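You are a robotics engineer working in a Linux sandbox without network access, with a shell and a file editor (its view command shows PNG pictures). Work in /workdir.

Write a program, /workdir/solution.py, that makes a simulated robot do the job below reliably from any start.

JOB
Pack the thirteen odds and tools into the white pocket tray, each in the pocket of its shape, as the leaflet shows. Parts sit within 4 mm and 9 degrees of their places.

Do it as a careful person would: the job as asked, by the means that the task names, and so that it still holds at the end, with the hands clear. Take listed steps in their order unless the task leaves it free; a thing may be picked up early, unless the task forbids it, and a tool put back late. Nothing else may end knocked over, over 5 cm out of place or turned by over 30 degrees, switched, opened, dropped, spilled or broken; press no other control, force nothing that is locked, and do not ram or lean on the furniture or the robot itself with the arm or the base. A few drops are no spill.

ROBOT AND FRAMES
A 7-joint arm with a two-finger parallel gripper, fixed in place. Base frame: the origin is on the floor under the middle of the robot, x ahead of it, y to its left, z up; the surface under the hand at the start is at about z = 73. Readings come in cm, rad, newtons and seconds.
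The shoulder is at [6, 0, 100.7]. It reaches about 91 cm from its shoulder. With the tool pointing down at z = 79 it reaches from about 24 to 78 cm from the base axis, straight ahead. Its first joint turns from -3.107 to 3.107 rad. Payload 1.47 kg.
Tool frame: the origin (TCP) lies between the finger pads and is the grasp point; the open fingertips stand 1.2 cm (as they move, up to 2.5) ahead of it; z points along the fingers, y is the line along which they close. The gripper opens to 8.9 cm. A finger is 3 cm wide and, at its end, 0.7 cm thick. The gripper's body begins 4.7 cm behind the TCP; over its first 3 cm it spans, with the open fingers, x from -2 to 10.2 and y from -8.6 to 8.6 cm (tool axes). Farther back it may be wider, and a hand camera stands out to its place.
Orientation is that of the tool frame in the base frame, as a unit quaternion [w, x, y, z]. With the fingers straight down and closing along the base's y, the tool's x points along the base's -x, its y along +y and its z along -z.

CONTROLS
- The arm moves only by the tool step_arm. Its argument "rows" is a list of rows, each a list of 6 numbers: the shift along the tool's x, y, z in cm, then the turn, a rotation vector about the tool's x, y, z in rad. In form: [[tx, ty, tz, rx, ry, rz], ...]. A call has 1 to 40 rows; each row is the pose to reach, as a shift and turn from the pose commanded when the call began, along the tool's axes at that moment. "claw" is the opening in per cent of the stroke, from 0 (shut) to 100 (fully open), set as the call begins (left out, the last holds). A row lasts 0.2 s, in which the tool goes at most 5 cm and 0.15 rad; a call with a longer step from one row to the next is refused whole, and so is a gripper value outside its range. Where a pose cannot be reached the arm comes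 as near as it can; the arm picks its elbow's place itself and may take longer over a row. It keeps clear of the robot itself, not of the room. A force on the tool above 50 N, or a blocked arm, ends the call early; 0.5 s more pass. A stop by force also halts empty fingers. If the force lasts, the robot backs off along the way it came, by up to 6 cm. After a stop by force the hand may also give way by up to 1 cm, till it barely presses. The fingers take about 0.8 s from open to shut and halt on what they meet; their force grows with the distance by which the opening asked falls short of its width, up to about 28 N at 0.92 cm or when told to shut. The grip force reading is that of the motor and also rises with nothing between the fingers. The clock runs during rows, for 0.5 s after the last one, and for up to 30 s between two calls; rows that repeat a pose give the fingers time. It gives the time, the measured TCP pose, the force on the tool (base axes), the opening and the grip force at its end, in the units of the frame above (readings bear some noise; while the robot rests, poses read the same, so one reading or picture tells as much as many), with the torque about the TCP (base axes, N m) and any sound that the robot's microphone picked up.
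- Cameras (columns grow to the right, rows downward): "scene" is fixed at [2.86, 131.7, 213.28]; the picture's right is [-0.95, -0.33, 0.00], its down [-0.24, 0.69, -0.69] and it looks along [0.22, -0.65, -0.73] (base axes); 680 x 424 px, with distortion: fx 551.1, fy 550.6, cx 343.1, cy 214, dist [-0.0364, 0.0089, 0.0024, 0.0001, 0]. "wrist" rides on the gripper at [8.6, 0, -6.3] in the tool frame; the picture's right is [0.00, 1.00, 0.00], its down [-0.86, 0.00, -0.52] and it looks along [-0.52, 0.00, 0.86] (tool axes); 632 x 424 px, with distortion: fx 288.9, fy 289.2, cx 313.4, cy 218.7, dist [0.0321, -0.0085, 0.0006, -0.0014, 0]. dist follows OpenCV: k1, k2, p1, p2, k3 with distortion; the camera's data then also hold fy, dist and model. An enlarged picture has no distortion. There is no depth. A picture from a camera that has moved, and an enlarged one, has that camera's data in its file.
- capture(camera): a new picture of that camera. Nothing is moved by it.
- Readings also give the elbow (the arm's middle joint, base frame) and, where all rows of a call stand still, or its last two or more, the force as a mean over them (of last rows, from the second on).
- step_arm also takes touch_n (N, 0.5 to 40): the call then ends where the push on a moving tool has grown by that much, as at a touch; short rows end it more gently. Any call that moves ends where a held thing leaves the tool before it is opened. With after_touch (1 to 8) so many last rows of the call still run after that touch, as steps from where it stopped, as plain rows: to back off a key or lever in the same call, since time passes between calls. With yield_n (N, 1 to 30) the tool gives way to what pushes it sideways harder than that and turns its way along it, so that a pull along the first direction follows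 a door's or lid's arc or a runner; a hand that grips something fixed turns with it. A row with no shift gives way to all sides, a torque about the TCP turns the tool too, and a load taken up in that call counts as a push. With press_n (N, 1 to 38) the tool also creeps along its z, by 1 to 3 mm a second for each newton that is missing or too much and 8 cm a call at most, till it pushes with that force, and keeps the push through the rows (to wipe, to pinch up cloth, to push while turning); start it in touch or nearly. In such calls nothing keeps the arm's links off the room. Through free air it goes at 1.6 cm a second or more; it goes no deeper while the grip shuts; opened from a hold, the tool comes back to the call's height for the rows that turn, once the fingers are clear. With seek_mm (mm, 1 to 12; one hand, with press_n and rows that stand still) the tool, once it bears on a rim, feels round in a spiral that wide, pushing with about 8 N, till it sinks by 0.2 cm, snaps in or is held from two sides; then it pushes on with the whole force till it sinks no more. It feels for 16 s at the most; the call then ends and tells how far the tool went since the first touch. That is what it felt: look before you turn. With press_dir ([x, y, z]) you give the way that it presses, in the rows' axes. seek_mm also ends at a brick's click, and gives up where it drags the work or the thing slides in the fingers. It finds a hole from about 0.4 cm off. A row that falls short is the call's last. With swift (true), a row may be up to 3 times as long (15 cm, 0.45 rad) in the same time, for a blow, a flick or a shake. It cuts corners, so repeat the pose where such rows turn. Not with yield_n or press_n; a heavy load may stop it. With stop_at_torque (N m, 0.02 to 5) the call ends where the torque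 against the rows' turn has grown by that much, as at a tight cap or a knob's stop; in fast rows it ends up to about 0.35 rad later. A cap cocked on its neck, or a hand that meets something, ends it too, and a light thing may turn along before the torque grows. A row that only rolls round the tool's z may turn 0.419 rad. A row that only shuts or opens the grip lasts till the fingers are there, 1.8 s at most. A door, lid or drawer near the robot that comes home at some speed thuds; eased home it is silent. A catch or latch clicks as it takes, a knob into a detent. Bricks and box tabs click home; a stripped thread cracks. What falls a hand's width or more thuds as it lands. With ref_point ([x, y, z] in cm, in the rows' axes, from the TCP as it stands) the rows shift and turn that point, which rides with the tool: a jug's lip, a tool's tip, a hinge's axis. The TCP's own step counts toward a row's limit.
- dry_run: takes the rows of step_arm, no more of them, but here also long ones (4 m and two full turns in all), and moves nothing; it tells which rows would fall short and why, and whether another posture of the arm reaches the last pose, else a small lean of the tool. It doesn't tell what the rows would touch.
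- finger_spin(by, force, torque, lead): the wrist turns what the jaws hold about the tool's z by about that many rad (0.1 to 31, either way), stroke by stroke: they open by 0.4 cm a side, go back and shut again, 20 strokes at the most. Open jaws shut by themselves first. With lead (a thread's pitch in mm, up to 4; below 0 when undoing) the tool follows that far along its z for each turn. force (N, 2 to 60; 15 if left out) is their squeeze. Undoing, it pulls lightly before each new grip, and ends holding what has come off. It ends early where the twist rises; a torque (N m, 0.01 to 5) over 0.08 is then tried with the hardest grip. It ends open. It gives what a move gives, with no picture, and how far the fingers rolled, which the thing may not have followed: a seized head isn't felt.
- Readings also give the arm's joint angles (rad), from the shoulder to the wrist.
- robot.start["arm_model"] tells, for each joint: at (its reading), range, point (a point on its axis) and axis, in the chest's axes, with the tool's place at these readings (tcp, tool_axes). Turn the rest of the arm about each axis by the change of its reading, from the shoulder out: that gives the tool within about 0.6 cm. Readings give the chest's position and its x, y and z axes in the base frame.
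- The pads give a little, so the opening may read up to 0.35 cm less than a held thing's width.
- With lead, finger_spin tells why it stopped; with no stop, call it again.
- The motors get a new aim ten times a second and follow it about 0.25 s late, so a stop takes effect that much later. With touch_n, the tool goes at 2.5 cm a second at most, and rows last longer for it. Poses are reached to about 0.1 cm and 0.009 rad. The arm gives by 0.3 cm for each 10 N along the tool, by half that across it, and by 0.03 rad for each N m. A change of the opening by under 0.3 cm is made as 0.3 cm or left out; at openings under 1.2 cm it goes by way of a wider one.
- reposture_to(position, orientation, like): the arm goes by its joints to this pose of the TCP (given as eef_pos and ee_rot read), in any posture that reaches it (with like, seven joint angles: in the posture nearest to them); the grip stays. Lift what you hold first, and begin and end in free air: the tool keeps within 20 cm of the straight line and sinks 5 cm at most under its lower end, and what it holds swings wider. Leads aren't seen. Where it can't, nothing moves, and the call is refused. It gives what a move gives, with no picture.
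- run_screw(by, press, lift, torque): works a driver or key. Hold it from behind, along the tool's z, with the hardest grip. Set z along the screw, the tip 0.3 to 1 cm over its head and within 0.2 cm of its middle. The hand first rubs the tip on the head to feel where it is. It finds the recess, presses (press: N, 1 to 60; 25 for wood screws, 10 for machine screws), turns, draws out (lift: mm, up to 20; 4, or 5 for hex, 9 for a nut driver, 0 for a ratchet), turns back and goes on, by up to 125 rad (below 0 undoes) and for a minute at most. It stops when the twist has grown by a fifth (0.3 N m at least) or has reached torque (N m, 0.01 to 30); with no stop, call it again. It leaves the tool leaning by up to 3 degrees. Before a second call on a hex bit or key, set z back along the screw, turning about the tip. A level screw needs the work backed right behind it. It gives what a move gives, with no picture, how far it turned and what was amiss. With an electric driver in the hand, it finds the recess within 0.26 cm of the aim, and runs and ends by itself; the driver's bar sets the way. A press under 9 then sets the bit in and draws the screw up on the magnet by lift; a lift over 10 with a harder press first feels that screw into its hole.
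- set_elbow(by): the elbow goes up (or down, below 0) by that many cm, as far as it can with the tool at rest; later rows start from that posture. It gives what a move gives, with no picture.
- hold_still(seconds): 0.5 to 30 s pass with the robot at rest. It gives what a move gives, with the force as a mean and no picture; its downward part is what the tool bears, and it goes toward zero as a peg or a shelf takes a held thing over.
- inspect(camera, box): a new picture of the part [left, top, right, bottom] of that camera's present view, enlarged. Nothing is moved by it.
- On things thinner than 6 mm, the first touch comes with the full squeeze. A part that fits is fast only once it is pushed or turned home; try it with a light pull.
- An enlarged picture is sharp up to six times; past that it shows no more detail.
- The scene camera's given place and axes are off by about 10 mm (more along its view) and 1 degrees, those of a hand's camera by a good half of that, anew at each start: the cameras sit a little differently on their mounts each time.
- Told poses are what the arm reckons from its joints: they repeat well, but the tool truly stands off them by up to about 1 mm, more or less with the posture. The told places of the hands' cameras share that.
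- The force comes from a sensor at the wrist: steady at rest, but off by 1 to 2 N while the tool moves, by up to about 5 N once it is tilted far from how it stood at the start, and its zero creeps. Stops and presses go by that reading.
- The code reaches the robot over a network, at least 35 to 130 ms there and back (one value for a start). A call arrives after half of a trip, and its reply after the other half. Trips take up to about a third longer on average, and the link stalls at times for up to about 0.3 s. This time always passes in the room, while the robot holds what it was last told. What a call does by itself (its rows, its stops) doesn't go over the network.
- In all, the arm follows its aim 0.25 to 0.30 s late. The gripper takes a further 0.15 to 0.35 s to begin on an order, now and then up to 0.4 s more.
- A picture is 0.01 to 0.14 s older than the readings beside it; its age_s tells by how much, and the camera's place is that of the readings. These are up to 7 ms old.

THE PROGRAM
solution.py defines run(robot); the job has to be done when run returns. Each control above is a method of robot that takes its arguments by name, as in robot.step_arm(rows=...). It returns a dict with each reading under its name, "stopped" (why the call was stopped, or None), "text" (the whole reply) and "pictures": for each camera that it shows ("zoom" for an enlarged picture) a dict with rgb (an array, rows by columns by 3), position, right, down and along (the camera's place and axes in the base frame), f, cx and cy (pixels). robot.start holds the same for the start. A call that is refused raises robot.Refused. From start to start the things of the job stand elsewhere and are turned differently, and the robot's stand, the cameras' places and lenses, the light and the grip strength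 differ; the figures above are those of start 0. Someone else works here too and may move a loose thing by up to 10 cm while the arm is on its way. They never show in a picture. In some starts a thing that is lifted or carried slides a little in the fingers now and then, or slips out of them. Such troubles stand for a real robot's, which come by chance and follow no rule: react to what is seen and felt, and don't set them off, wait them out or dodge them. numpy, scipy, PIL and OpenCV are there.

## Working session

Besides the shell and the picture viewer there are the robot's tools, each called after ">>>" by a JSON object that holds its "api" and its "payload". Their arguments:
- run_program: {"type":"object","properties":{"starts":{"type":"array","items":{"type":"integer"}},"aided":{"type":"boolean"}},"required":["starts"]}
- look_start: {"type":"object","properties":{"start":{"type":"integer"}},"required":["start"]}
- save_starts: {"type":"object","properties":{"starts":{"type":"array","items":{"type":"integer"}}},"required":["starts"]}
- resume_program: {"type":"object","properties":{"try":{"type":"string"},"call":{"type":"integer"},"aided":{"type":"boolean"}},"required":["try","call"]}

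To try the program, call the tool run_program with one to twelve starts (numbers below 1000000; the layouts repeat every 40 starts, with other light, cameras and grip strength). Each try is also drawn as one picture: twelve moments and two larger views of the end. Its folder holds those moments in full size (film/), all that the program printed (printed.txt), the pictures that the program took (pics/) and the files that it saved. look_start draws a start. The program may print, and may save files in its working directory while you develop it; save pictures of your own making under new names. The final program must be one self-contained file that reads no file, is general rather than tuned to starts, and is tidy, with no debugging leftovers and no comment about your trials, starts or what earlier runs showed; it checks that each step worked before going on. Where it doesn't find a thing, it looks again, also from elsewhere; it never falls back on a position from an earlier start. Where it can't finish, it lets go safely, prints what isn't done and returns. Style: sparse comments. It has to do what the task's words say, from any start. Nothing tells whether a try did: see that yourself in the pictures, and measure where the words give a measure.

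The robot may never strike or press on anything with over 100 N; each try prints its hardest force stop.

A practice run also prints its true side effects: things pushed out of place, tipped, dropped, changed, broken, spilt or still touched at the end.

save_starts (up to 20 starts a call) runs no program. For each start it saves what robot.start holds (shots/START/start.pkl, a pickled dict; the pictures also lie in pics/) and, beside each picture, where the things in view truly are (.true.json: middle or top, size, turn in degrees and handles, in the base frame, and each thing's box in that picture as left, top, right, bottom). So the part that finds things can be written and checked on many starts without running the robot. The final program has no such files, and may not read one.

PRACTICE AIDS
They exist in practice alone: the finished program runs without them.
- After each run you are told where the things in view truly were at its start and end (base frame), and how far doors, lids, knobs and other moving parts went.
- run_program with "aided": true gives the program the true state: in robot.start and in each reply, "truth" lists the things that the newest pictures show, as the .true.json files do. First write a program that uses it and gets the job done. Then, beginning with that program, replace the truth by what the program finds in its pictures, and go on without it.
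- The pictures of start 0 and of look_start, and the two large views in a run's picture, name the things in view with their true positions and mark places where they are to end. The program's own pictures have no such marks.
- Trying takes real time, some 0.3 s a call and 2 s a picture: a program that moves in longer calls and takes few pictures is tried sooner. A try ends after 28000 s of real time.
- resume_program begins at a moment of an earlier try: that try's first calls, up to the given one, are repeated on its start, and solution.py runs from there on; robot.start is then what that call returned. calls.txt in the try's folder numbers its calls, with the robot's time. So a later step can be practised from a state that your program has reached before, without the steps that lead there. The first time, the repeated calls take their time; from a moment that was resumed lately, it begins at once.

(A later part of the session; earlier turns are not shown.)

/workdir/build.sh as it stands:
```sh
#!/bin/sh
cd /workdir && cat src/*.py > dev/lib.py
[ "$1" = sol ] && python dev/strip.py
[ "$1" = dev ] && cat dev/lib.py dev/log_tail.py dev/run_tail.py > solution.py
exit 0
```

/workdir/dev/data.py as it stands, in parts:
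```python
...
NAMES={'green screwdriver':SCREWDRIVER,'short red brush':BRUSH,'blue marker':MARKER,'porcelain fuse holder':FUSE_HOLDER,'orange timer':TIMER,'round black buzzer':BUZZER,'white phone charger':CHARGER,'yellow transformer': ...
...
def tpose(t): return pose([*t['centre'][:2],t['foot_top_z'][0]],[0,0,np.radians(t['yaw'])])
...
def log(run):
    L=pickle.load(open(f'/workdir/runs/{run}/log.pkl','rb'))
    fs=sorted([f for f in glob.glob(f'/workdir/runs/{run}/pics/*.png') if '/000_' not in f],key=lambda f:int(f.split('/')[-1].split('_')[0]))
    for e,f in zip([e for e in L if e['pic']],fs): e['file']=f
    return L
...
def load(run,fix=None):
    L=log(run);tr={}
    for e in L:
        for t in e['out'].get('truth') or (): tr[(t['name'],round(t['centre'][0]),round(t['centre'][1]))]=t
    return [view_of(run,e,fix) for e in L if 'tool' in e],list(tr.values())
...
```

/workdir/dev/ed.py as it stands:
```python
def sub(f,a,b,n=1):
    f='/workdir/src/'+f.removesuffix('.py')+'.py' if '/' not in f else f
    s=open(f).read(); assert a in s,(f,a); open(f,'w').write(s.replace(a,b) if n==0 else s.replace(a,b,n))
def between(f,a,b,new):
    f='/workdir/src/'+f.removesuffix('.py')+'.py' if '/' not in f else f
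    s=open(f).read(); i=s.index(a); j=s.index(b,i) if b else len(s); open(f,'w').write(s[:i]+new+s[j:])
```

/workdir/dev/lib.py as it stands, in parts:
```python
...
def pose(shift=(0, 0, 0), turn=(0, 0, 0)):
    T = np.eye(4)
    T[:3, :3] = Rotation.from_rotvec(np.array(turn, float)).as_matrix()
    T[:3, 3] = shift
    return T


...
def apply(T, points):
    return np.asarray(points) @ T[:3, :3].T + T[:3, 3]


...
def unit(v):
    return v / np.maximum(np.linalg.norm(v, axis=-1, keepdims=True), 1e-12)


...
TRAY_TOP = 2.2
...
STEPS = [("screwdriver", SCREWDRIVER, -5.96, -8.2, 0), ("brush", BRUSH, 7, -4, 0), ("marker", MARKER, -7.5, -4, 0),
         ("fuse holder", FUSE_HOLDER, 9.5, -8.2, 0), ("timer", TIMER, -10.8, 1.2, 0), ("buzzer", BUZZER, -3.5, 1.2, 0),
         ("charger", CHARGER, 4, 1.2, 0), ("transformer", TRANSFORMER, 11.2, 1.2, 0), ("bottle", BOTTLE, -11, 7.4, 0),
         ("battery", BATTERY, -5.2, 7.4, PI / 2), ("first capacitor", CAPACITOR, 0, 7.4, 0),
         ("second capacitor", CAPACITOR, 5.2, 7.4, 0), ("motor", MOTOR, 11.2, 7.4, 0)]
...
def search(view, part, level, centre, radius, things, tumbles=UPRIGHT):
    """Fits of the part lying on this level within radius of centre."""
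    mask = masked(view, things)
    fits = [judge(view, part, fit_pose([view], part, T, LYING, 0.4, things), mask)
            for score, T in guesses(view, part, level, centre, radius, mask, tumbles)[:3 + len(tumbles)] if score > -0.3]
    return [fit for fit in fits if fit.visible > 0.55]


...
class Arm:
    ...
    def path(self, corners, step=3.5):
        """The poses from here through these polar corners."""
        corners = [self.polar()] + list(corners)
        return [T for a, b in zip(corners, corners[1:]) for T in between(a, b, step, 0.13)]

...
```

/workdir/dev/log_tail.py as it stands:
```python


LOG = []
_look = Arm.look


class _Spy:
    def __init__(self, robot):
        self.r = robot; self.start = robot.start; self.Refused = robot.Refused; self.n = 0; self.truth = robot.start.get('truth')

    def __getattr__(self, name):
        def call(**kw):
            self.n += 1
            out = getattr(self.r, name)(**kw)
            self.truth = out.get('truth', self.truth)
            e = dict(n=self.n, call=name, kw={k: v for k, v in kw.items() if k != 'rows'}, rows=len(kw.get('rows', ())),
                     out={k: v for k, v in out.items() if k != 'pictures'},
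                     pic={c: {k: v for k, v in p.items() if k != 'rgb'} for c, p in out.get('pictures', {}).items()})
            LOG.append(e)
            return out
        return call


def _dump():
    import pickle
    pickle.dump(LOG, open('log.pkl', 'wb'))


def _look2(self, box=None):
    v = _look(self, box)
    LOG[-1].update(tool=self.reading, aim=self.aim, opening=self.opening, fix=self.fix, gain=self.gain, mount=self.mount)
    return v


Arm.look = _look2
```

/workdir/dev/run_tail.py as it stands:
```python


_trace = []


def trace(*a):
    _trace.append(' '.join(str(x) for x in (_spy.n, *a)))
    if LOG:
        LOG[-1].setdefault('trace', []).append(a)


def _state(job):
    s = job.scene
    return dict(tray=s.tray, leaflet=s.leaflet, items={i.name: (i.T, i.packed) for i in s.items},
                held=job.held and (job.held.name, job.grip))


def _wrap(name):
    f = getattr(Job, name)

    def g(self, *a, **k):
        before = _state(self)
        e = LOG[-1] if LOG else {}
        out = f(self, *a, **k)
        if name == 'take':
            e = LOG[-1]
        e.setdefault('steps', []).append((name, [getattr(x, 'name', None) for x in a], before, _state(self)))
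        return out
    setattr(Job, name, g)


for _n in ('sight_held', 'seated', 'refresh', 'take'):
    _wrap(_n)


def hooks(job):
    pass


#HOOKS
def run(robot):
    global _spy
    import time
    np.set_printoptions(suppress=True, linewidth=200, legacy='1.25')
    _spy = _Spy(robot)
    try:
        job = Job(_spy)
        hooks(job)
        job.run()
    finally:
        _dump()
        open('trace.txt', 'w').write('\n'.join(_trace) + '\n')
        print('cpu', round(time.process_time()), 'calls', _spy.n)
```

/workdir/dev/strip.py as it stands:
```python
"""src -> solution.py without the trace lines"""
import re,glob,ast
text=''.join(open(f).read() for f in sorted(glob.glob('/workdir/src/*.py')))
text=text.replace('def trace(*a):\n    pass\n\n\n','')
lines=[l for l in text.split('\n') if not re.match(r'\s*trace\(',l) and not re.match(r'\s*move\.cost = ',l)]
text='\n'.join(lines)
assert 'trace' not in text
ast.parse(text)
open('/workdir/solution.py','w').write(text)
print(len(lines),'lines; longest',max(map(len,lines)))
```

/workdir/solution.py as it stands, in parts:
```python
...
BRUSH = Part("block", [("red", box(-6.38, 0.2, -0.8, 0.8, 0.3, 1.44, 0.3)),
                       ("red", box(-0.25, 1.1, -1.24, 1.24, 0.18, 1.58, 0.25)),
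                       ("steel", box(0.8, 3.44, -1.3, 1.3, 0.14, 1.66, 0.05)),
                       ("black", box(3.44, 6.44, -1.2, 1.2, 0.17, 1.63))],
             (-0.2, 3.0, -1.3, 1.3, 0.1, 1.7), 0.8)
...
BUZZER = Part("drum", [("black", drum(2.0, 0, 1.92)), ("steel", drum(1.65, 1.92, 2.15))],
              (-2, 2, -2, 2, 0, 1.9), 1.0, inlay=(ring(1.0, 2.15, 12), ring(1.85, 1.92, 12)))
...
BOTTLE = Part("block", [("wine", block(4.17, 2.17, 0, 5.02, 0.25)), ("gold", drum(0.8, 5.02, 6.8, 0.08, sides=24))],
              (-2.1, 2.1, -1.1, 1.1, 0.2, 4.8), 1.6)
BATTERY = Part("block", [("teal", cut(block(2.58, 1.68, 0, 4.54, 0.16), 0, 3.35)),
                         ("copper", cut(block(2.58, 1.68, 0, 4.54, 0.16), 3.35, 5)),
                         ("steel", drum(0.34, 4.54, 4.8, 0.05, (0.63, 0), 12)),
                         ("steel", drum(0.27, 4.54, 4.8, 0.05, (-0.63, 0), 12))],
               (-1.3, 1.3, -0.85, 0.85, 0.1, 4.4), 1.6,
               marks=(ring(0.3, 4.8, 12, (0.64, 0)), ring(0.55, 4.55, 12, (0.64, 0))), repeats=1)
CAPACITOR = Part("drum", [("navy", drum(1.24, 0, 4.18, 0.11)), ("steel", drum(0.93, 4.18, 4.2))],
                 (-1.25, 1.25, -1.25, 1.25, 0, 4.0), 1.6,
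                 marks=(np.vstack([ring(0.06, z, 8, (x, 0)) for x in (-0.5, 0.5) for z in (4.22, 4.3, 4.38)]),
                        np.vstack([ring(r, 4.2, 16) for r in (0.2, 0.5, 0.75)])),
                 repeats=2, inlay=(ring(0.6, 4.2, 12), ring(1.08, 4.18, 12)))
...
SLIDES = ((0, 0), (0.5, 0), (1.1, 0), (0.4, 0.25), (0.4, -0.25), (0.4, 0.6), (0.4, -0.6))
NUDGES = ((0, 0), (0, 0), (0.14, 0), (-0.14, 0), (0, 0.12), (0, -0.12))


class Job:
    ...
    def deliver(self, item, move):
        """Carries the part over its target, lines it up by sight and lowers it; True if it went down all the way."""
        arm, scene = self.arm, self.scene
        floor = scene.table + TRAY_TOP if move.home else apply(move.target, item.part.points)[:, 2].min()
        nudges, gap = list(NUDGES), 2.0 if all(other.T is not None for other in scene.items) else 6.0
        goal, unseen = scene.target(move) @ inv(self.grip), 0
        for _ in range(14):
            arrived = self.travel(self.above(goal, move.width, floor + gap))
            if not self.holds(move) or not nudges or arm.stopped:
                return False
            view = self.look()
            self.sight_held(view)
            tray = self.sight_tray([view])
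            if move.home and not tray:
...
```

View /tmp/a.png

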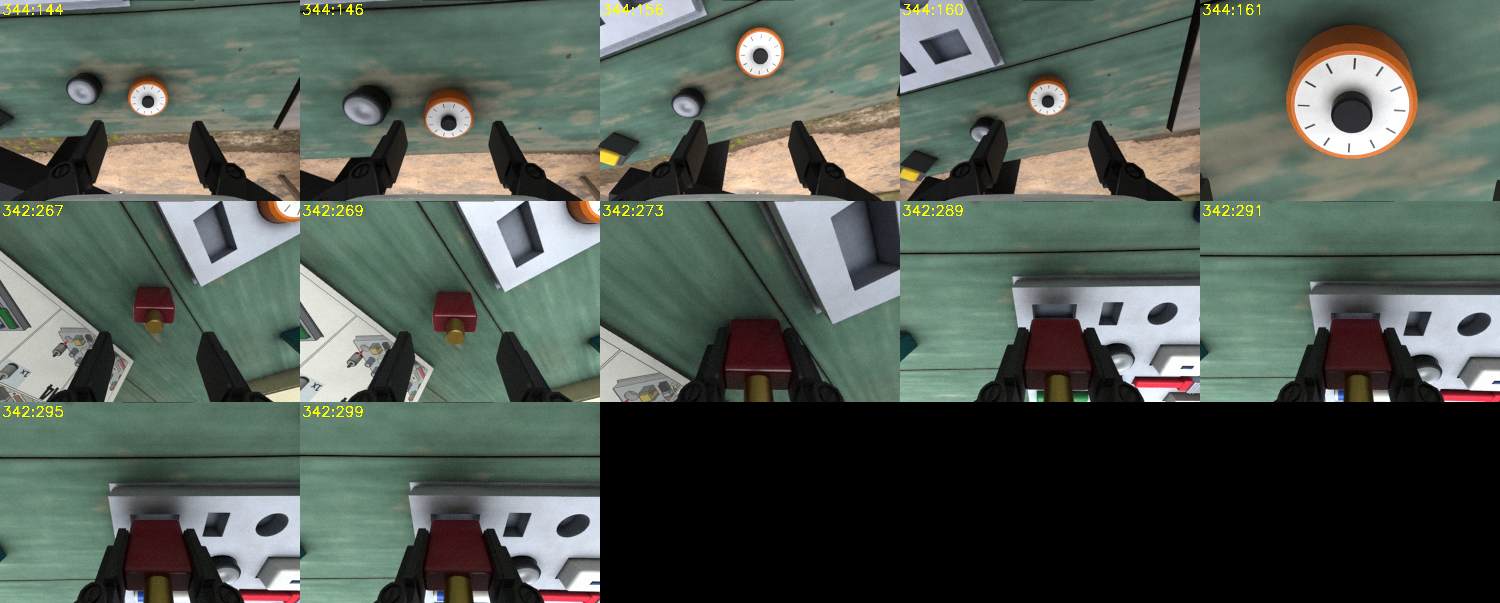

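```bash
cd /workdir && cat > dev/t_bias.py <<'E'
"""true offset of the held part from its seat at each lowering, in the tool's level axes"""
from data import *
import os,collections
rows=collections.defaultdict(list); multi=[]
steps={s[0]:s for s in STEPS}
for run in sorted(os.listdir('runs')):
    f=f'runs/{run}/log.pkl'
    if int(run[:3])<33 or not os.path.exists(f): continue
    L=pickle.load(open(f,'rb')); cur=None; seq=[]
    for i,e in enumerate(L):
        for t in e.get('trace',()):
            if t[0]=='move':
                if len(seq)>2: multi.append((run,cur,seq))
                cur=t[1] if t[2] else None; seq=[]
            if t[0]=='lowered' and cur:
                p=L[i-1]; th=p['out'].get('truth') or ()
                tr=[x for x in th if 'tray' in x['name']]
                _,P,x,y,turn=steps[cur]
                ts=[x for x in th if NAMES.get(x['name']) is P]
                if not tr or not ts: continue
                mid=apply(tpose(tr[0])@pose((x,y,TRAY_TOP-P.depth),(0,0,turn)),P.middle)
                m=min(ts,key=lambda t:np.linalg.norm(t['centre']-mid))
                w,x,y,z=p['out']['ee_rot'];R=Rotation.from_quat([x,y,z,w]).as_matrix()
                d=(np.array(m['centre'])-mid)[:2]; o=(d@unit(R[:2,0]),d@unit(R[:2,1]))
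                if not seq: rows[cur].append(o)
                seq.append((round(o[0],2),round(o[1],2),t[1],m['tilt']))
for k,v in rows.items():
    v=np.array(v); print(f'{k:17}',len(v),'mean',np.median(v,0).round(2),'sd',v.std(0).round(2),'max',np.abs(v).max(0).round(2))
for m in multi[-14:]: print(m)
print(len(multi))
E
python dev/t_bias.py | sed 's/np.float64//g'; python - <<'E'
import glob,re,collections
C=collections.Counter()
for r in sorted(glob.glob('/workdir/runs/0[456][0356]_*')):
    if r.split('/')[-1][:3] not in('045','046','050','053','060'): continue
    s=''.join({'step_arm':'s','capture':'c','dry_run':'d','set_elbow':'e','inspect':'i','reposture_to':'R'}.get(l.split()[3],'?') for l in open(r+'/calls.txt'))
    for seg in s.split('e')[3:]:
        m=re.search(r'dsd?s*csc((?:sssc)*)ssss',seg)
        if m: C[r.split('/')[-1][:3],len(m.group(1))//4]+=1
print(sorted(C.items()))
E
```

```text
screwdriver       73 mean [-0.09  0.  ] sd [0.09 0.06] max [0.27 0.14]
brush             78 mean [0.08 0.  ] sd [0.31 0.06] max [2.59 0.15]
marker            99 mean [-0.01 -0.01] sd [0.06 0.07] max [0.16 0.2 ]
fuse holder       72 mean [0. 0.] sd [0.08 0.07] max [0.21 0.21]
timer             72 mean [-0.05 -0.01] sd [0.07 0.06] max [0.22 0.14]
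buzzer            68 mean [0.1  0.01] sd [0.07 0.05] max [0.27 0.15]
charger           73 mean [-0.04 -0.  ] sd [0.06 0.06] max [0.2  0.14]
transformer       73 mean [0.03 0.02] sd [0.08 0.06] max [0.2  0.15]
bottle            71 mean [ 0.1 -0. ] sd [0.09 0.06] max [0.4  0.16]
battery           74 mean [ 0.09 -0.02] sd [0.08 0.06] max [0.31 0.14]
first capacitor   72 mean [ 0.13 -0.  ] sd [0.07 0.06] max [0.27 0.16]
second capacitor  74 mean [ 0.14 -0.01] sd [0.06 0.07] max [0.3  0.18]
motor             73 mean [0.06 0.  ] sd [0.08 0.06] max [0.24 0.13]
('047_start157', 'second capacitor', [((0.16), (0.04), (1.48), 0), ((0.16), (0.04), (1.47), 0), ((0.24), (-0.01), (1.56), 0), ((-0.06), (0.07), (0.08), 1)])
('047_start317', 'battery', [((0.12), (-0.01), (1.52), 3), ((0.12), (-0.01), (1.45), 4), ((0.26), (-0.02), (1.51), 4), ((0.05), (0.07), (0.13), 4)])
('047_start317', 'first capacitor', [((0.17), (-0.04), (1.47), 0), ((0.17), (-0.04), (1.5), 1), ((0.25), (0.03), (1.56), 0), ((0.03), (-0.04), (0.01), 1)])
('048_start141', 'second capacitor', [((0.11), (0.05), (1.36), 0), ((0.17), (-0.04), (1.48), 0), ((0.25), (0.02), (1.49), 1), ((0.03), (-0.01), (-0.01), 1)])
('049_start28', 'bottle', [((0.24), (-0.03), (1.37), 1), ((0.24), (-0.03), (1.38), 1), ((0.31), (0.04), (1.51), 1), ((0.1), (-0.03), (-0.01), 0)])
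('049_start36', 'second capacitor', [((0.1), (0.03), (1.54), 1), ((0.1), (0.03), (1.47), 1), ((0.32), (0.07), (1.68), 1), ((0.01), (0.06), (0.08), 1)])
('049_start5', 'second capacitor', [((0.12), (-0.02), (1.48), 0), ((0.02), (-0.01), (1.48), 0), ((0.22), (-0.02), (1.49), 0), ((-0.08), (-0.11), (0.05), 0)])
('052_start209', 'second capacitor', [((0.22), (-0.18), (1.42), 1), ((0.19), (-0.04), (1.43), 0), ((0.28), (-0.1), (1.58), 1), ((0.11), (0.01), (0.02), 1)])
('055_start335', 'second capacitor', [((0.08), (0.06), (1.47), 1), ((0.12), (-0.08), (1.48), 1), ((0.17), (0.01), (1.55), 1), ((-0.05), (0.02), (0.08), 1)])
('055_start339', 'first capacitor', [((0.24), (0.11), (1.49), 0), ((0.21), (0.01), (1.43), 1), ((0.33), (0.08), (1.66), 0), ((0.12), (0.03), (0.03), 0)])
('056_start339', 'first capacitor', [((0.19), (-0.06), (1.53), 1), ((0.19), (-0.06), (1.47), 1), ((0.28), (-0.08), (1.55), 0), ((-0.01), (-0.04), (0.06), 0)])
('057_start339', 'first capacitor', [((0.14), (0.13), (1.47), 1), ((0.24), (0.11), (1.62), 1), ((0.33), (0.08), (1.77), 1), ((0.12), (0.03), (0.16), 0)])
('057_start339', 'second capacitor', [((0.13), (0.03), (1.52), 0), ((0.16), (0.13), (1.48), 1), ((0.23), (0.01), (1.63), 0), ((0.04), (0.05), (0.03), 0)])
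('057_start340', 'bottle', [((0.17), (0.04), (1.37), 0), ((0.17), (0.04), (1.3), 1), ((0.38), (-0.03), (1.41), 0), ((0.02), (0.04), (-0.04), 0)])
37
[(('045', 0), 93), (('045', 1), 4), (('045', 3), 1), (('046', 0), 96), (('046', 1), 3), (('046', 3), 1), (('050', 0), 120), (('050', 1), 3), (('050', 3), 5), (('053', 0), 121), (('053', 1), 8), (('053', 3), 4), (('060', 0), 120), (('060', 1), 6), (('060', 3), 6)]
```

```bash
cd /workdir && cat > dev/t_bias2.py <<'E'
"""truth minus estimate along the tool's level x: before the grip, in the hand, over the tray; and the tray's pocket"""
from data import *
import os,collections
rows=collections.defaultdict(lambda:collections.defaultdict(list))
steps={s[0]:s for s in STEPS}
for run in sorted(os.listdir('runs')):
    f=f'runs/{run}/log.pkl'
    if int(run[:3])<38 or not os.path.exists(f): continue
    L=pickle.load(open(f,'rb')); R=None
    for i,e in enumerate(L):
        if 'ee_rot' in e['out']:
            w,x,y,z=e['out']['ee_rot'];R=Rotation.from_quat([x,y,z,w]).as_matrix(); pos=e['out']['eef_pos']
        th=e['out'].get('truth') or ()
        for name,args,before,after in e.get('steps',()):
            def err(n,T):
                P=steps[n][1]; ts=[x for x in th if NAMES.get(x['name']) is P]
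                if T is None or not ts or R[2,2]>-0.99 or T[2,2]<0.99: return None
                mid=apply(T,P.middle); m=min(ts,key=lambda t:np.linalg.norm(t['centre']-mid))
                d=np.array(m['centre'])-mid
                return (d[:2]@unit(R[:2,0]),d[2]) if np.linalg.norm(d)<0.6 else None
            if name=='take' and after['held']:
                n=args[0]
                if (v:=err(n,before['items'][n][0])): rows[n]['pre'].append(v)
            if name=='sight_held':
                n=after['held'][0]
                if (v:=err(n,after['items'][n][0])):
                    rows[n]['held'].append(v)
                    tr=[x for x in th if 'tray' in x['name']]
                    if tr:
                        _,P,x,y,turn=steps[n]
                        d=apply(tpose(tr[0]),(x,y,TRAY_TOP))-apply(after['tray'],(x,y,TRAY_TOP))
                        rows[n]['tray'].append((d[:2]@unit(R[:2,0]),d[2]))
for n in steps:
    print(f'{n:17}',*[f'{k} {np.mean(v,0).round(2)} sd {np.std(v,0)[0]:.2f} |' for k,v in rows[n].items()])
E
python dev/t_bias2.py; sed -n 1,200p src/c_vision.py | sed -n '/^def find_edges/,/^def fit_pose/p'
```

```text
screwdriver       pre [-0.04 -0.09] sd 0.11 | held [-0.07 -0.11] sd 0.08 | tray [0.01 0.03] sd 0.07 |
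brush             held [0.14 0.07] sd 0.13 | tray [0.03 0.02] sd 0.07 | pre [0.1  0.03] sd 0.13 |
marker            pre [0.03 0.07] sd 0.07 | held [0.02 0.03] sd 0.07 | tray [0.01 0.03] sd 0.08 |
fuse holder       pre [ 0.02 -0.01] sd 0.06 | held [ 0.03 -0.02] sd 0.08 | tray [0.01 0.03] sd 0.09 |
timer             pre [-0.02  0.  ] sd 0.07 | held [-0.01 -0.03] sd 0.07 | tray [0.03 0.03] sd 0.08 |
buzzer            pre [0.11 0.05] sd 0.07 | held [0.13 0.  ] sd 0.07 | tray [0.   0.02] sd 0.08 |
charger           pre [-0.01 -0.05] sd 0.07 | held [-0.01 -0.05] sd 0.08 | tray [0.03 0.03] sd 0.08 |
transformer       pre [ 0.01 -0.03] sd 0.08 | held [ 0.04 -0.01] sd 0.08 | tray [0.01 0.03] sd 0.11 |
bottle            pre [0.1  0.11] sd 0.08 | held [0.17 0.09] sd 0.10 | tray [0.03 0.02] sd 0.10 |
battery           pre [0.09 0.07] sd 0.08 | held [0.12 0.07] sd 0.09 | tray [0.03 0.03] sd 0.10 |
first capacitor   pre [0.13 0.07] sd 0.08 | held [0.16 0.07] sd 0.08 | tray [0.02 0.03] sd 0.08 |
second capacitor  pre [0.12 0.07] sd 0.07 | held [0.16 0.06] sd 0.08 | tray [0.02 0.03] sd 0.09 |
motor             pre [0.06 0.1 ] sd 0.08 | held [0.06 0.02] sd 0.07 | tray [0.01 0.03] sd 0.10 |
def find_edges(view, uv, normal, reach, colours=None):
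    """Looks along each normal for an edge: between the given colours, or else from dark to bright."""
    s = np.arange(-np.ceil(reach) - 2, np.ceil(reach) + 2.1, 0.5)
    line = uv[:, None] + s[:, None] * normal[:, None]
    rgb = view.sample(line)
    step = rgb[:, 4:] - rgb[:, :-4]
    level = (rgb[:, 4:] + rgb[:, :-4]).mean(2) / 2
    size = np.maximum(step.min(2), 0) * 1.7 if colours is None else np.linalg.norm(step, axis=2)
    strength = size / np.sqrt(level + 30) * 11
    worth = np.log(np.minimum(strength, 70) + 1e-3) - 0.5 * (s[2:-2] / (0.7 * reach)) ** 2
    fits = np.zeros_like(size)
    if colours is None:
        bright = rgb.min(2)
        fits = -6 * np.maximum(0, 0.9 - bright[:, 4:] / (bright[:, len(s) // 2:].max(1, keepdims=True) + 1))
    else:
        for own, sign in ((0, -1), (1, 1)):
            for colour in set(colours[own]) - {-1}:
                rows = colours[own] == colour
                inner, outer = (view.odds(colour)[view.pick(view.cells, line[rows, 2:-2] + k * sign * normal[rows, None])]
                                for k in (2.0, -2.5))
                fits[rows] += 0.35 * np.minimum(inner, 1) + 0.25 * np.clip(inner - outer, -2, 3)
    worth += fits
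    worth[:, 1:-1][(size[:, 1:-1] < size[:, 2:]) | (size[:, 1:-1] < size[:, :-2])] = -99
    k = worth[:, 1:-1].argmax(1) + 1
    i = np.arange(len(k))
    a, b, c = size[i, k - 1], size[i, k], size[i, k + 1]
    offset = s[k + 2] + 0.25 * np.clip((a - c) / np.minimum(a - 2 * b + c, -1e-6), -1, 1)
    found = uv + offset[:, None] * normal
    weight = np.clip((strength[i, k] - 7) / 18, 0, 1) * np.clip(1 + fits[i, k], 0, 1) * (worth[i, k] > -50)
    return found, weight * view.sees(found)


class Fit:
    """A pose, the share of its visible outline that the pictures bear out, and how many points of it show."""

    def __init__(self, T, support=0.0, seen=0):
        self.T, self.support, self.seen = T, support, seen
        self.rating = self.visible = 0.0


def match_outline(view, model, T, reach, things):
    """The model's visible outline points, each with its normal in the picture, the edge found there and its trust."""
    local, across, colours = model.outline(apply(inv(T), view.eye), view.f, 420)
    points = apply(T, local)
    uv = view.project(points)
    keep = view.sees(uv)
    keep[keep] = ~hidden(view.eye, points[keep], things)
    if keep.sum() < 8:
        return None
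    points, uv, across = points[keep], uv[keep], across[keep] @ T[:3, :3].T
    normal = unit(view.project(points + 0.02 * across) - uv)
    if colours is None:
        along = unit(view.project(points + 0.02 * np.cross(across, T[:3, 2])) - uv)
        normal = unit(normal - along * (normal * along).sum(1, keepdims=True))
    return local[keep], normal, *find_edges(view, uv, normal, reach, None if colours is None else colours[:, keep])


def fit_pose(views, model, prior, spread, reach, things=(), base=None):
```

```bash
cd /workdir && python - <<'E'
import sys; sys.path.insert(0,'dev')
from ed import *
sub('f_job','''NUDGES = ((0, 0), (0, 0), (0.14, 0), (-0.14, 0), (0, 0.12), (0, -0.12))
''','''NUDGES = np.array([(0, 0), (0, 0), (-0.14, 0), (0.14, 0), (0, 0.12), (0, -0.12)])
# Dark parts look smaller than they are, so the one side that shows between the fingers seems too far off.
DARK_PARTS, DARK_SHIFT = (BRUSH, BUZZER, BOTTLE, BATTERY, CAPACITOR), 0.12
''')
sub('f_job','''        nudges, gap = list(NUDGES), 2.0 if all(other.T is not None for other in scene.items) else 6.0
''','''        nudges = list(NUDGES - (DARK_SHIFT * (item.part in DARK_PARTS), 0))
        gap = 2.0 if all(other.T is not None for other in scene.items) else 6.0
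''')
E
./build.sh dev && python -c "import ast;ast.parse(open('solution.py').read())"; sed -i 's/if int(run\[:3\])<33/if int(run[:3])<int(sys.argv[1])/; 1a import sys' dev/t_bias.py
```

```text
(no output)
```

>>> {"api": "run_program", "payload": {"starts": [342,346,351,345,339], "aided": true}}

```text
start 342: the program ran to its end; ended at 506 s after 413 calls; force stops 0; side effects: none; picture: runs/061_start342/film.png
truly, at the start (base frame, cm): white pocket tray middle [44.7, -10.5, 74.1], turned -90.0 degrees; green screwdriver middle [54.2, 25.3, 74.2], turned -178.0 degrees; short red brush middle [38.7, -47.0, 73.9], turned -3.0 degrees; blue marker middle [47.9, 12.7, 74.0], turned -157.0 degrees; porcelain fuse holder middle [45.2, -38.3, 74.2], turned 92.0 degrees; orange timer middle [32.5, -38.0, 74.5], turned -133.0 degrees; round black buzzer middle [58.0, -35.1, 74.0], turned -2.0 degrees; white phone charger middle [33.8, 15.6, 74.4], turned -67.0 degrees; yellow transformer middle [59.2, -46.2, 74.8], turned -36.0 degrees; dark red scent bottle middle [60.7, 3.1, 76.4], turned 145.0 degrees; teal block battery middle [47.0, 20.2, 75.4], turned 177.0 degrees; tall blue capacitor middle [61.3, -12.2, 75.1], turned -79.0 degrees; tall blue capacitor middle [27.5, -27.0, 75.1], turned 8.0 degrees; round silver motor middle [27.6, -8.7, 75.6], turned 34.0 degrees; leaflet middle [81.0, -8.7, 86.3], turned -88.0 degrees
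truly, at the end (base frame, cm): white pocket tray middle [44.8, -10.5, 74.1], turned -90.0 degrees; green screwdriver middle [36.6, -4.6, 75.1], turned -90.0 degrees; short red brush middle [40.7, -17.4, 75.3], turned -90.0 degrees; blue marker middle [40.7, -3.1, 75.3], turned -90.0 degrees; porcelain fuse holder middle [36.6, -20.1, 75.2], turned 90.0 degrees; orange timer middle [46.0, 0.2, 75.6], turned -120.0 degrees; round black buzzer middle [46.0, -7.0, 75.2], turned -2.0 degrees; white phone charger middle [46.0, -14.5, 75.4], turned -90.0 degrees; yellow transformer middle [45.9, -21.7, 75.7], turned -91.0 degrees; dark red scent bottle middle [52.2, 0.4, 77.0], turned -90.0 degrees; teal block battery middle [52.2, -5.3, 76.0], turned 0.0 degrees; tall blue capacitor middle [52.1, -10.6, 75.7], turned -92.0 degrees; tall blue capacitor middle [52.2, -15.8, 75.7], turned 91.0 degrees; round silver motor middle [52.1, -21.8, 76.2], turned 34.0 degrees; leaflet middle [81.0, -8.7, 86.3], turned -88.0 degrees
cpu 39 calls 413

start 346: the program ran to its end; ended at 548 s after 413 calls; force stops 0; side effects: none; picture: runs/061_start346/film.png
truly, at the start (base frame, cm): white pocket tray middle [50.6, 20.9, 74.1], turned -45.0 degrees; green screwdriver middle [19.8, 33.6, 74.2], turned 65.0 degrees; short red brush middle [66.0, -8.0, 73.9], turned 44.0 degrees; blue marker middle [47.9, 51.4, 74.0], turned 112.0 degrees; porcelain fuse holder middle [40.6, 5.0, 74.2], turned 60.0 degrees; orange timer middle [65.8, 4.3, 74.5], turned -138.0 degrees; round black buzzer middle [74.1, 9.1, 74.0], turned -94.0 degrees; white phone charger middle [32.5, 13.0, 74.4], turned -103.0 degrees; yellow transformer middle [83.5, 10.6, 74.8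], turned -68.0 degrees; dark red scent bottle middle [53.1, 40.6, 76.4], turned 143.0 degrees; teal block battery middle [9.1, 39.3, 75.4], turned 164.0 degrees; tall blue capacitor middle [31.8, 51.7, 75.1], turned -129.0 degrees; tall blue capacitor middle [54.4, -4.6, 75.1], turned 146.0 degrees; round silver motor middle [35.7, 42.4, 75.6], turned -93.0 degrees
truly, at the end (base frame, cm): white pocket tray middle [50.6, 20.9, 74.1], turned -45.0 degrees; green screwdriver middle [40.4, 19.4, 75.1], turned -45.0 degrees; short red brush middle [52.8, 13.0, 75.3], turned -45.0 degrees; blue marker middle [42.4, 23.3, 75.3], turned -45.0 degrees; porcelain fuse holder middle [51.5, 8.3, 75.2], turned -45.0 degrees; orange timer middle [43.8, 29.3, 75.6], turned -135.0 degrees; round black buzzer middle [48.9, 24.2, 75.2], turned -94.0 degrees; white phone charger middle [54.3, 18.9, 75.4], turned -45.0 degrees; yellow transformer middle [59.3, 13.7, 75.7], turned -45.0 degrees; dark red scent bottle middle [48.0, 33.9, 77.0], turned 135.0 degrees; teal block battery middle [52.2, 29.8, 76.0], turned 45.0 degrees; tall blue capacitor middle [55.9, 26.1, 75.7], turned -45.0 degrees; tall blue capacitor middle [59.5, 22.5, 75.7], turned 134.0 degrees; round silver motor middle [63.8, 18.2, 76.2], turned -94.0 degrees; leaflet middle [79.2, 36.2, 86.3], turned -43.0 degrees
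cpu 39 calls 413

start 351: the program ran to its end; ended at 541 s after 403 calls; force stops 0; side effects: none; picture: runs/061_start351/film.png
truly, at the start (base frame, cm): white pocket tray middle [45.1, 24.6, 74.1], turned -41.0 degrees; green screwdriver middle [15.3, 30.9, 74.2], turned 136.0 degrees; short red brush middle [74.0, 18.7, 73.9], turned 31.0 degrees; blue marker middle [55.9, 39.7, 74.0], turned 141.0 degrees; porcelain fuse holder middle [54.8, 2.1, 74.2], turned 164.0 degrees; orange timer middle [55.9, -9.5, 74.5], turned -166.0 degrees; round black buzzer middle [61.9, 8.2, 74.0], turned 147.0 degrees; white phone charger middle [33.6, 13.2, 74.4], turned -61.0 degrees; yellow transformer middle [39.3, 5.9, 74.8], turned 48.0 degrees; dark red scent bottle middle [41.2, 50.6, 76.4], turned -119.0 degrees; teal block battery middle [22.9, 41.1, 75.4], turned 129.0 degrees; tall blue capacitor middle [23.5, 49.5, 75.1], turned -146.0 degrees; tall blue capacitor middle [51.1, -2.8, 75.1], turned 149.0 degrees; round silver motor middle [39.6, 56.6, 75.6], turned 40.0 degrees; leaflet middle [72.1, 48.5, 86.3], turned -49.0 degrees; stub aerial middle [6.7, 52.0, 76.5], turned -45.0 degrees
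truly, at the end (base frame, cm): white pocket tray middle [45.1, 24.6, 74.1], turned -41.0 degrees; green screwdriver middle [35.1, 22.5, 75.1], turned -40.0 degrees; short red brush middle [47.7, 17.1, 75.3], turned -41.0 degrees; blue marker middle [36.9, 26.5, 75.3], turned -41.0 degrees; porcelain fuse holder middle [46.9, 12.2, 75.2], turned 139.0 degrees; orange timer middle [37.7, 32.6, 75.6], turned -161.0 degrees; round black buzzer middle [43.2, 27.9, 75.2], turned 151.0 degrees; white phone charger middle [48.9, 22.9, 75.4], turned -41.0 degrees; yellow transformer middle [54.3, 18.2, 75.7], turned -41.0 degrees; dark red scent bottle middle [41.7, 37.5, 77.0], turned -41.0 degrees; teal block battery middle [45.9, 33.6, 76.0], turned 49.0 degrees; tall blue capacitor middle [49.9, 30.2, 75.7], turned -43.0 degrees; tall blue capacitor middle [53.9, 26.8, 75.7], turned 137.0 degrees; round silver motor middle [58.5, 23.0, 76.2], turned 44.0 degrees; leaflet middle [72.1, 48.5, 86.3], turned -49.0 degrees
cpu 39 calls 403

start 345: the program ran to its end; ended at 535 s after 412 calls; force stops 0; side effects: none; picture: runs/061_start345/film.png
truly, at the start (base frame, cm): white pocket tray middle [51.8, 22.5, 74.1], turned -40.0 degrees; green screwdriver middle [33.5, 43.9, 74.2], turned 47.0 degrees; short red brush middle [64.9, -12.4, 73.9], turned 113.0 degrees; blue marker middle [43.7, 51.6, 74.0], turned -50.0 degrees; porcelain fuse holder middle [64.4, 1.2, 74.2], turned 162.0 degrees; orange timer middle [75.0, 10.4, 74.5], turned 21.0 degrees; round black buzzer middle [83.1, 20.0, 74.0], turned -152.0 degrees; white phone charger middle [21.2, 33.6, 74.4], turned -82.0 degrees; yellow transformer middle [38.9, 10.0, 74.8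], turned 16.0 degrees; dark red scent bottle middle [11.0, 36.5, 76.4], turned 132.0 degrees; teal block battery middle [30.8, 20.6, 75.4], turned -156.0 degrees; tall blue capacitor middle [55.3, 40.6, 75.1], turned -123.0 degrees; tall blue capacitor middle [73.9, -1.1, 75.1], turned 102.0 degrees; round silver motor middle [29.3, 32.0, 75.6], turned -36.0 degrees; stub aerial middle [10.3, 48.4, 76.5], turned -45.0 degrees; radio front shell middle [18.0, 63.3, 75.2], turned -45.0 degrees
truly, at the end (base frame, cm): white pocket tray middle [51.8, 22.5, 74.1], turned -40.0 degrees; green screwdriver middle [41.9, 20.2, 75.1], turned -40.0 degrees; short red brush middle [54.4, 15.0, 75.3], turned -40.0 degrees; blue marker middle [43.6, 24.3, 75.3], turned -40.0 degrees; porcelain fuse holder middle [53.8, 10.1, 75.2], turned 140.0 degrees; orange timer middle [44.3, 30.4, 75.6], turned 19.0 degrees; round black buzzer middle [49.8, 25.6, 75.2], turned -147.0 degrees; white phone charger middle [55.7, 20.7, 75.4], turned -40.0 degrees; yellow transformer middle [61.2, 16.1, 75.7], turned -40.0 degrees; dark red scent bottle middle [48.2, 35.2, 77.0], turned 140.0 degrees; teal block battery middle [52.6, 31.5, 76.0], turned 50.0 degrees; tall blue capacitor middle [60.6, 24.8, 75.7], turned -37.0 degrees; tall blue capacitor middle [56.7, 28.1, 75.7], turned 139.0 degrees; round silver motor middle [65.1, 21.0, 76.2], turned -32.0 degrees; leaflet middle [72.0, 45.8, 86.3], turned -40.0 degrees
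cpu 38 calls 412

start 339: the program ran to its end; ended at 516 s after 412 calls; force stops 0; side effects: none; picture: runs/061_start339/film.png
truly, at the start (base frame, cm): white pocket tray middle [44.6, -3.6, 74.1], turned -88.0 degrees; green screwdriver middle [32.9, 31.9, 74.2], turned 49.0 degrees; short red brush middle [34.8, -40.0, 73.9], turned 164.0 degrees; blue marker middle [56.3, 20.9, 74.0], turned 1.0 degrees; porcelain fuse holder middle [35.6, -27.3, 74.2], turned 74.0 degrees; orange timer middle [48.2, -35.1, 74.5], turned 50.0 degrees; round black buzzer middle [64.3, -17.0, 74.0], turned 114.0 degrees; white phone charger middle [35.8, 20.4, 74.4], turned -134.0 degrees; yellow transformer middle [29.2, -13.3, 74.8], turned -179.0 degrees; dark red scent bottle middle [63.2, 5.1, 76.4], turned -47.0 degrees; teal block battery middle [54.2, 27.8, 75.4], turned -37.0 degrees; tall blue capacitor middle [65.0, 29.7, 75.1], turned 94.0 degrees; tall blue capacitor middle [45.1, -45.6, 75.1], turned -2.0 degrees; round silver motor middle [26.4, -2.1, 75.6], turned -75.0 degrees; leaflet middle [79.8, -6.6, 86.3], turned -87.0 degrees; stub aerial middle [36.5, 42.0, 76.5], turned -90.0 degrees
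truly, at the end (base frame, cm): white pocket tray middle [44.6, -3.6, 74.1], turned -88.0 degrees; green screwdriver middle [36.2, 2.2, 75.1], turned -90.0 degrees; short red brush middle [40.8, -10.8, 75.3], turned -88.0 degrees; blue marker middle [40.4, 3.7, 75.3], turned -88.0 degrees; porcelain fuse holder middle [36.7, -13.4, 75.2], turned 92.0 degrees; orange timer middle [45.6, 7.2, 75.6], turned 61.0 degrees; round black buzzer middle [45.7, -0.1, 75.2], turned 131.0 degrees; white phone charger middle [45.9, -7.6, 75.4], turned -88.0 degrees; yellow transformer middle [46.1, -14.8, 75.7], turned 91.0 degrees; dark red scent bottle middle [51.7, 7.6, 77.0], turned 92.0 degrees; teal block battery middle [51.9, 1.7, 76.0], turned 1.0 degrees; tall blue capacitor middle [52.2, -8.7, 75.7], turned 93.0 degrees; tall blue capacitor middle [52.1, -3.4, 75.7], turned -87.0 degrees; round silver motor middle [52.4, -14.5, 76.2], turned -76.0 degrees; leaflet middle [79.8, -6.6, 86.3], turned -87.0 degrees; stub aerial middle [36.5, 42.0, 76.5], turned -90.0 degrees
cpu 40 calls 412
```

```bash
cd /workdir && python dev/judge.py 061; python dev/t_bias.py 61 | sed 's/np.float64//g'; grep -c ' ease' runs/061*/trace.txt;  grep -h ' ease' runs/061*/trace.txt | head -20
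```

```text
061_start339 ALL IN (0.19) order ok {'slid': 2, 'lowered': 13} cpu 40 calls 412
061_start342 ALL IN (0.16) order ok {'lowered': 13} cpu 39 calls 413
061_start345 ALL IN (0.23) order ok {'slid': 3, 'lowered': 13, 'reposture': 1} cpu 38 calls 412
061_start346 ALL IN (0.17) order ok {'lowered': 13} cpu 39 calls 413
061_start351 ALL IN (0.19) order ok {'lowered': 13} cpu 39 calls 403
screwdriver       5 mean [-0.09 -0.04] sd [0.05 0.07] max [0.19 0.11]
brush             5 mean [ 0.13 -0.05] sd [0.15 0.04] max [0.22 0.12]
marker            5 mean [ 0.02 -0.03] sd [0.04 0.09] max [0.07 0.13]
fuse holder       5 mean [-0.01  0.  ] sd [0.06 0.06] max [0.13 0.1 ]
timer             5 mean [-0.09  0.03] sd [0.11 0.03] max [0.18 0.04]
buzzer            5 mean [-0.03  0.02] sd [0.06 0.07] max [0.11 0.1 ]
charger           5 mean [-0.05 -0.06] sd [0.06 0.07] max [0.14 0.14]
transformer       5 mean [0.   0.06] sd [0.09 0.05] max [0.13 0.1 ]
bottle            5 mean [0.02 0.08] sd [0.07 0.09] max [0.18 0.16]
battery           5 mean [ 0.03 -0.  ] sd [0.1  0.05] max [0.16 0.08]
first capacitor   5 mean [-0.    0.07] sd [0.08 0.07] max [0.14 0.13]
second capacitor  5 mean [0.07 0.02] sd [0.05 0.05] max [0.16 0.12]
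motor             5 mean [ 0.01 -0.04] sd [0.07 0.08] max [0.12 0.12]
0
runs/061_start339/trace.txt:1
runs/061_start342/trace.txt:2
runs/061_start345/trace.txt:3
runs/061_start346/trace.txt:3
runs/061_start351/trace.txt:1
77 ease 2.9
337 ease 3.2
399 ease 3.1
123 ease 2.6
309 ease 1.3
398 ease 1.9
236 ease 3.8
329 ease 2.1
399 ease 3.5
238 ease 2.4
```

```bash
cd /workdir && cp -r src /tmp/src_v15 && ./build.sh sol && grep -c trace solution.py; awk 'length>122' solution.py | wc -l; python -c "import solution"; rm -rf __pycache__; cp solution.py dev/sol_062.py; grep -nE 'open\(|pickle|truth|import os|__import__' solution.py
```

```text
2226 lines; longest 122
0
0
```

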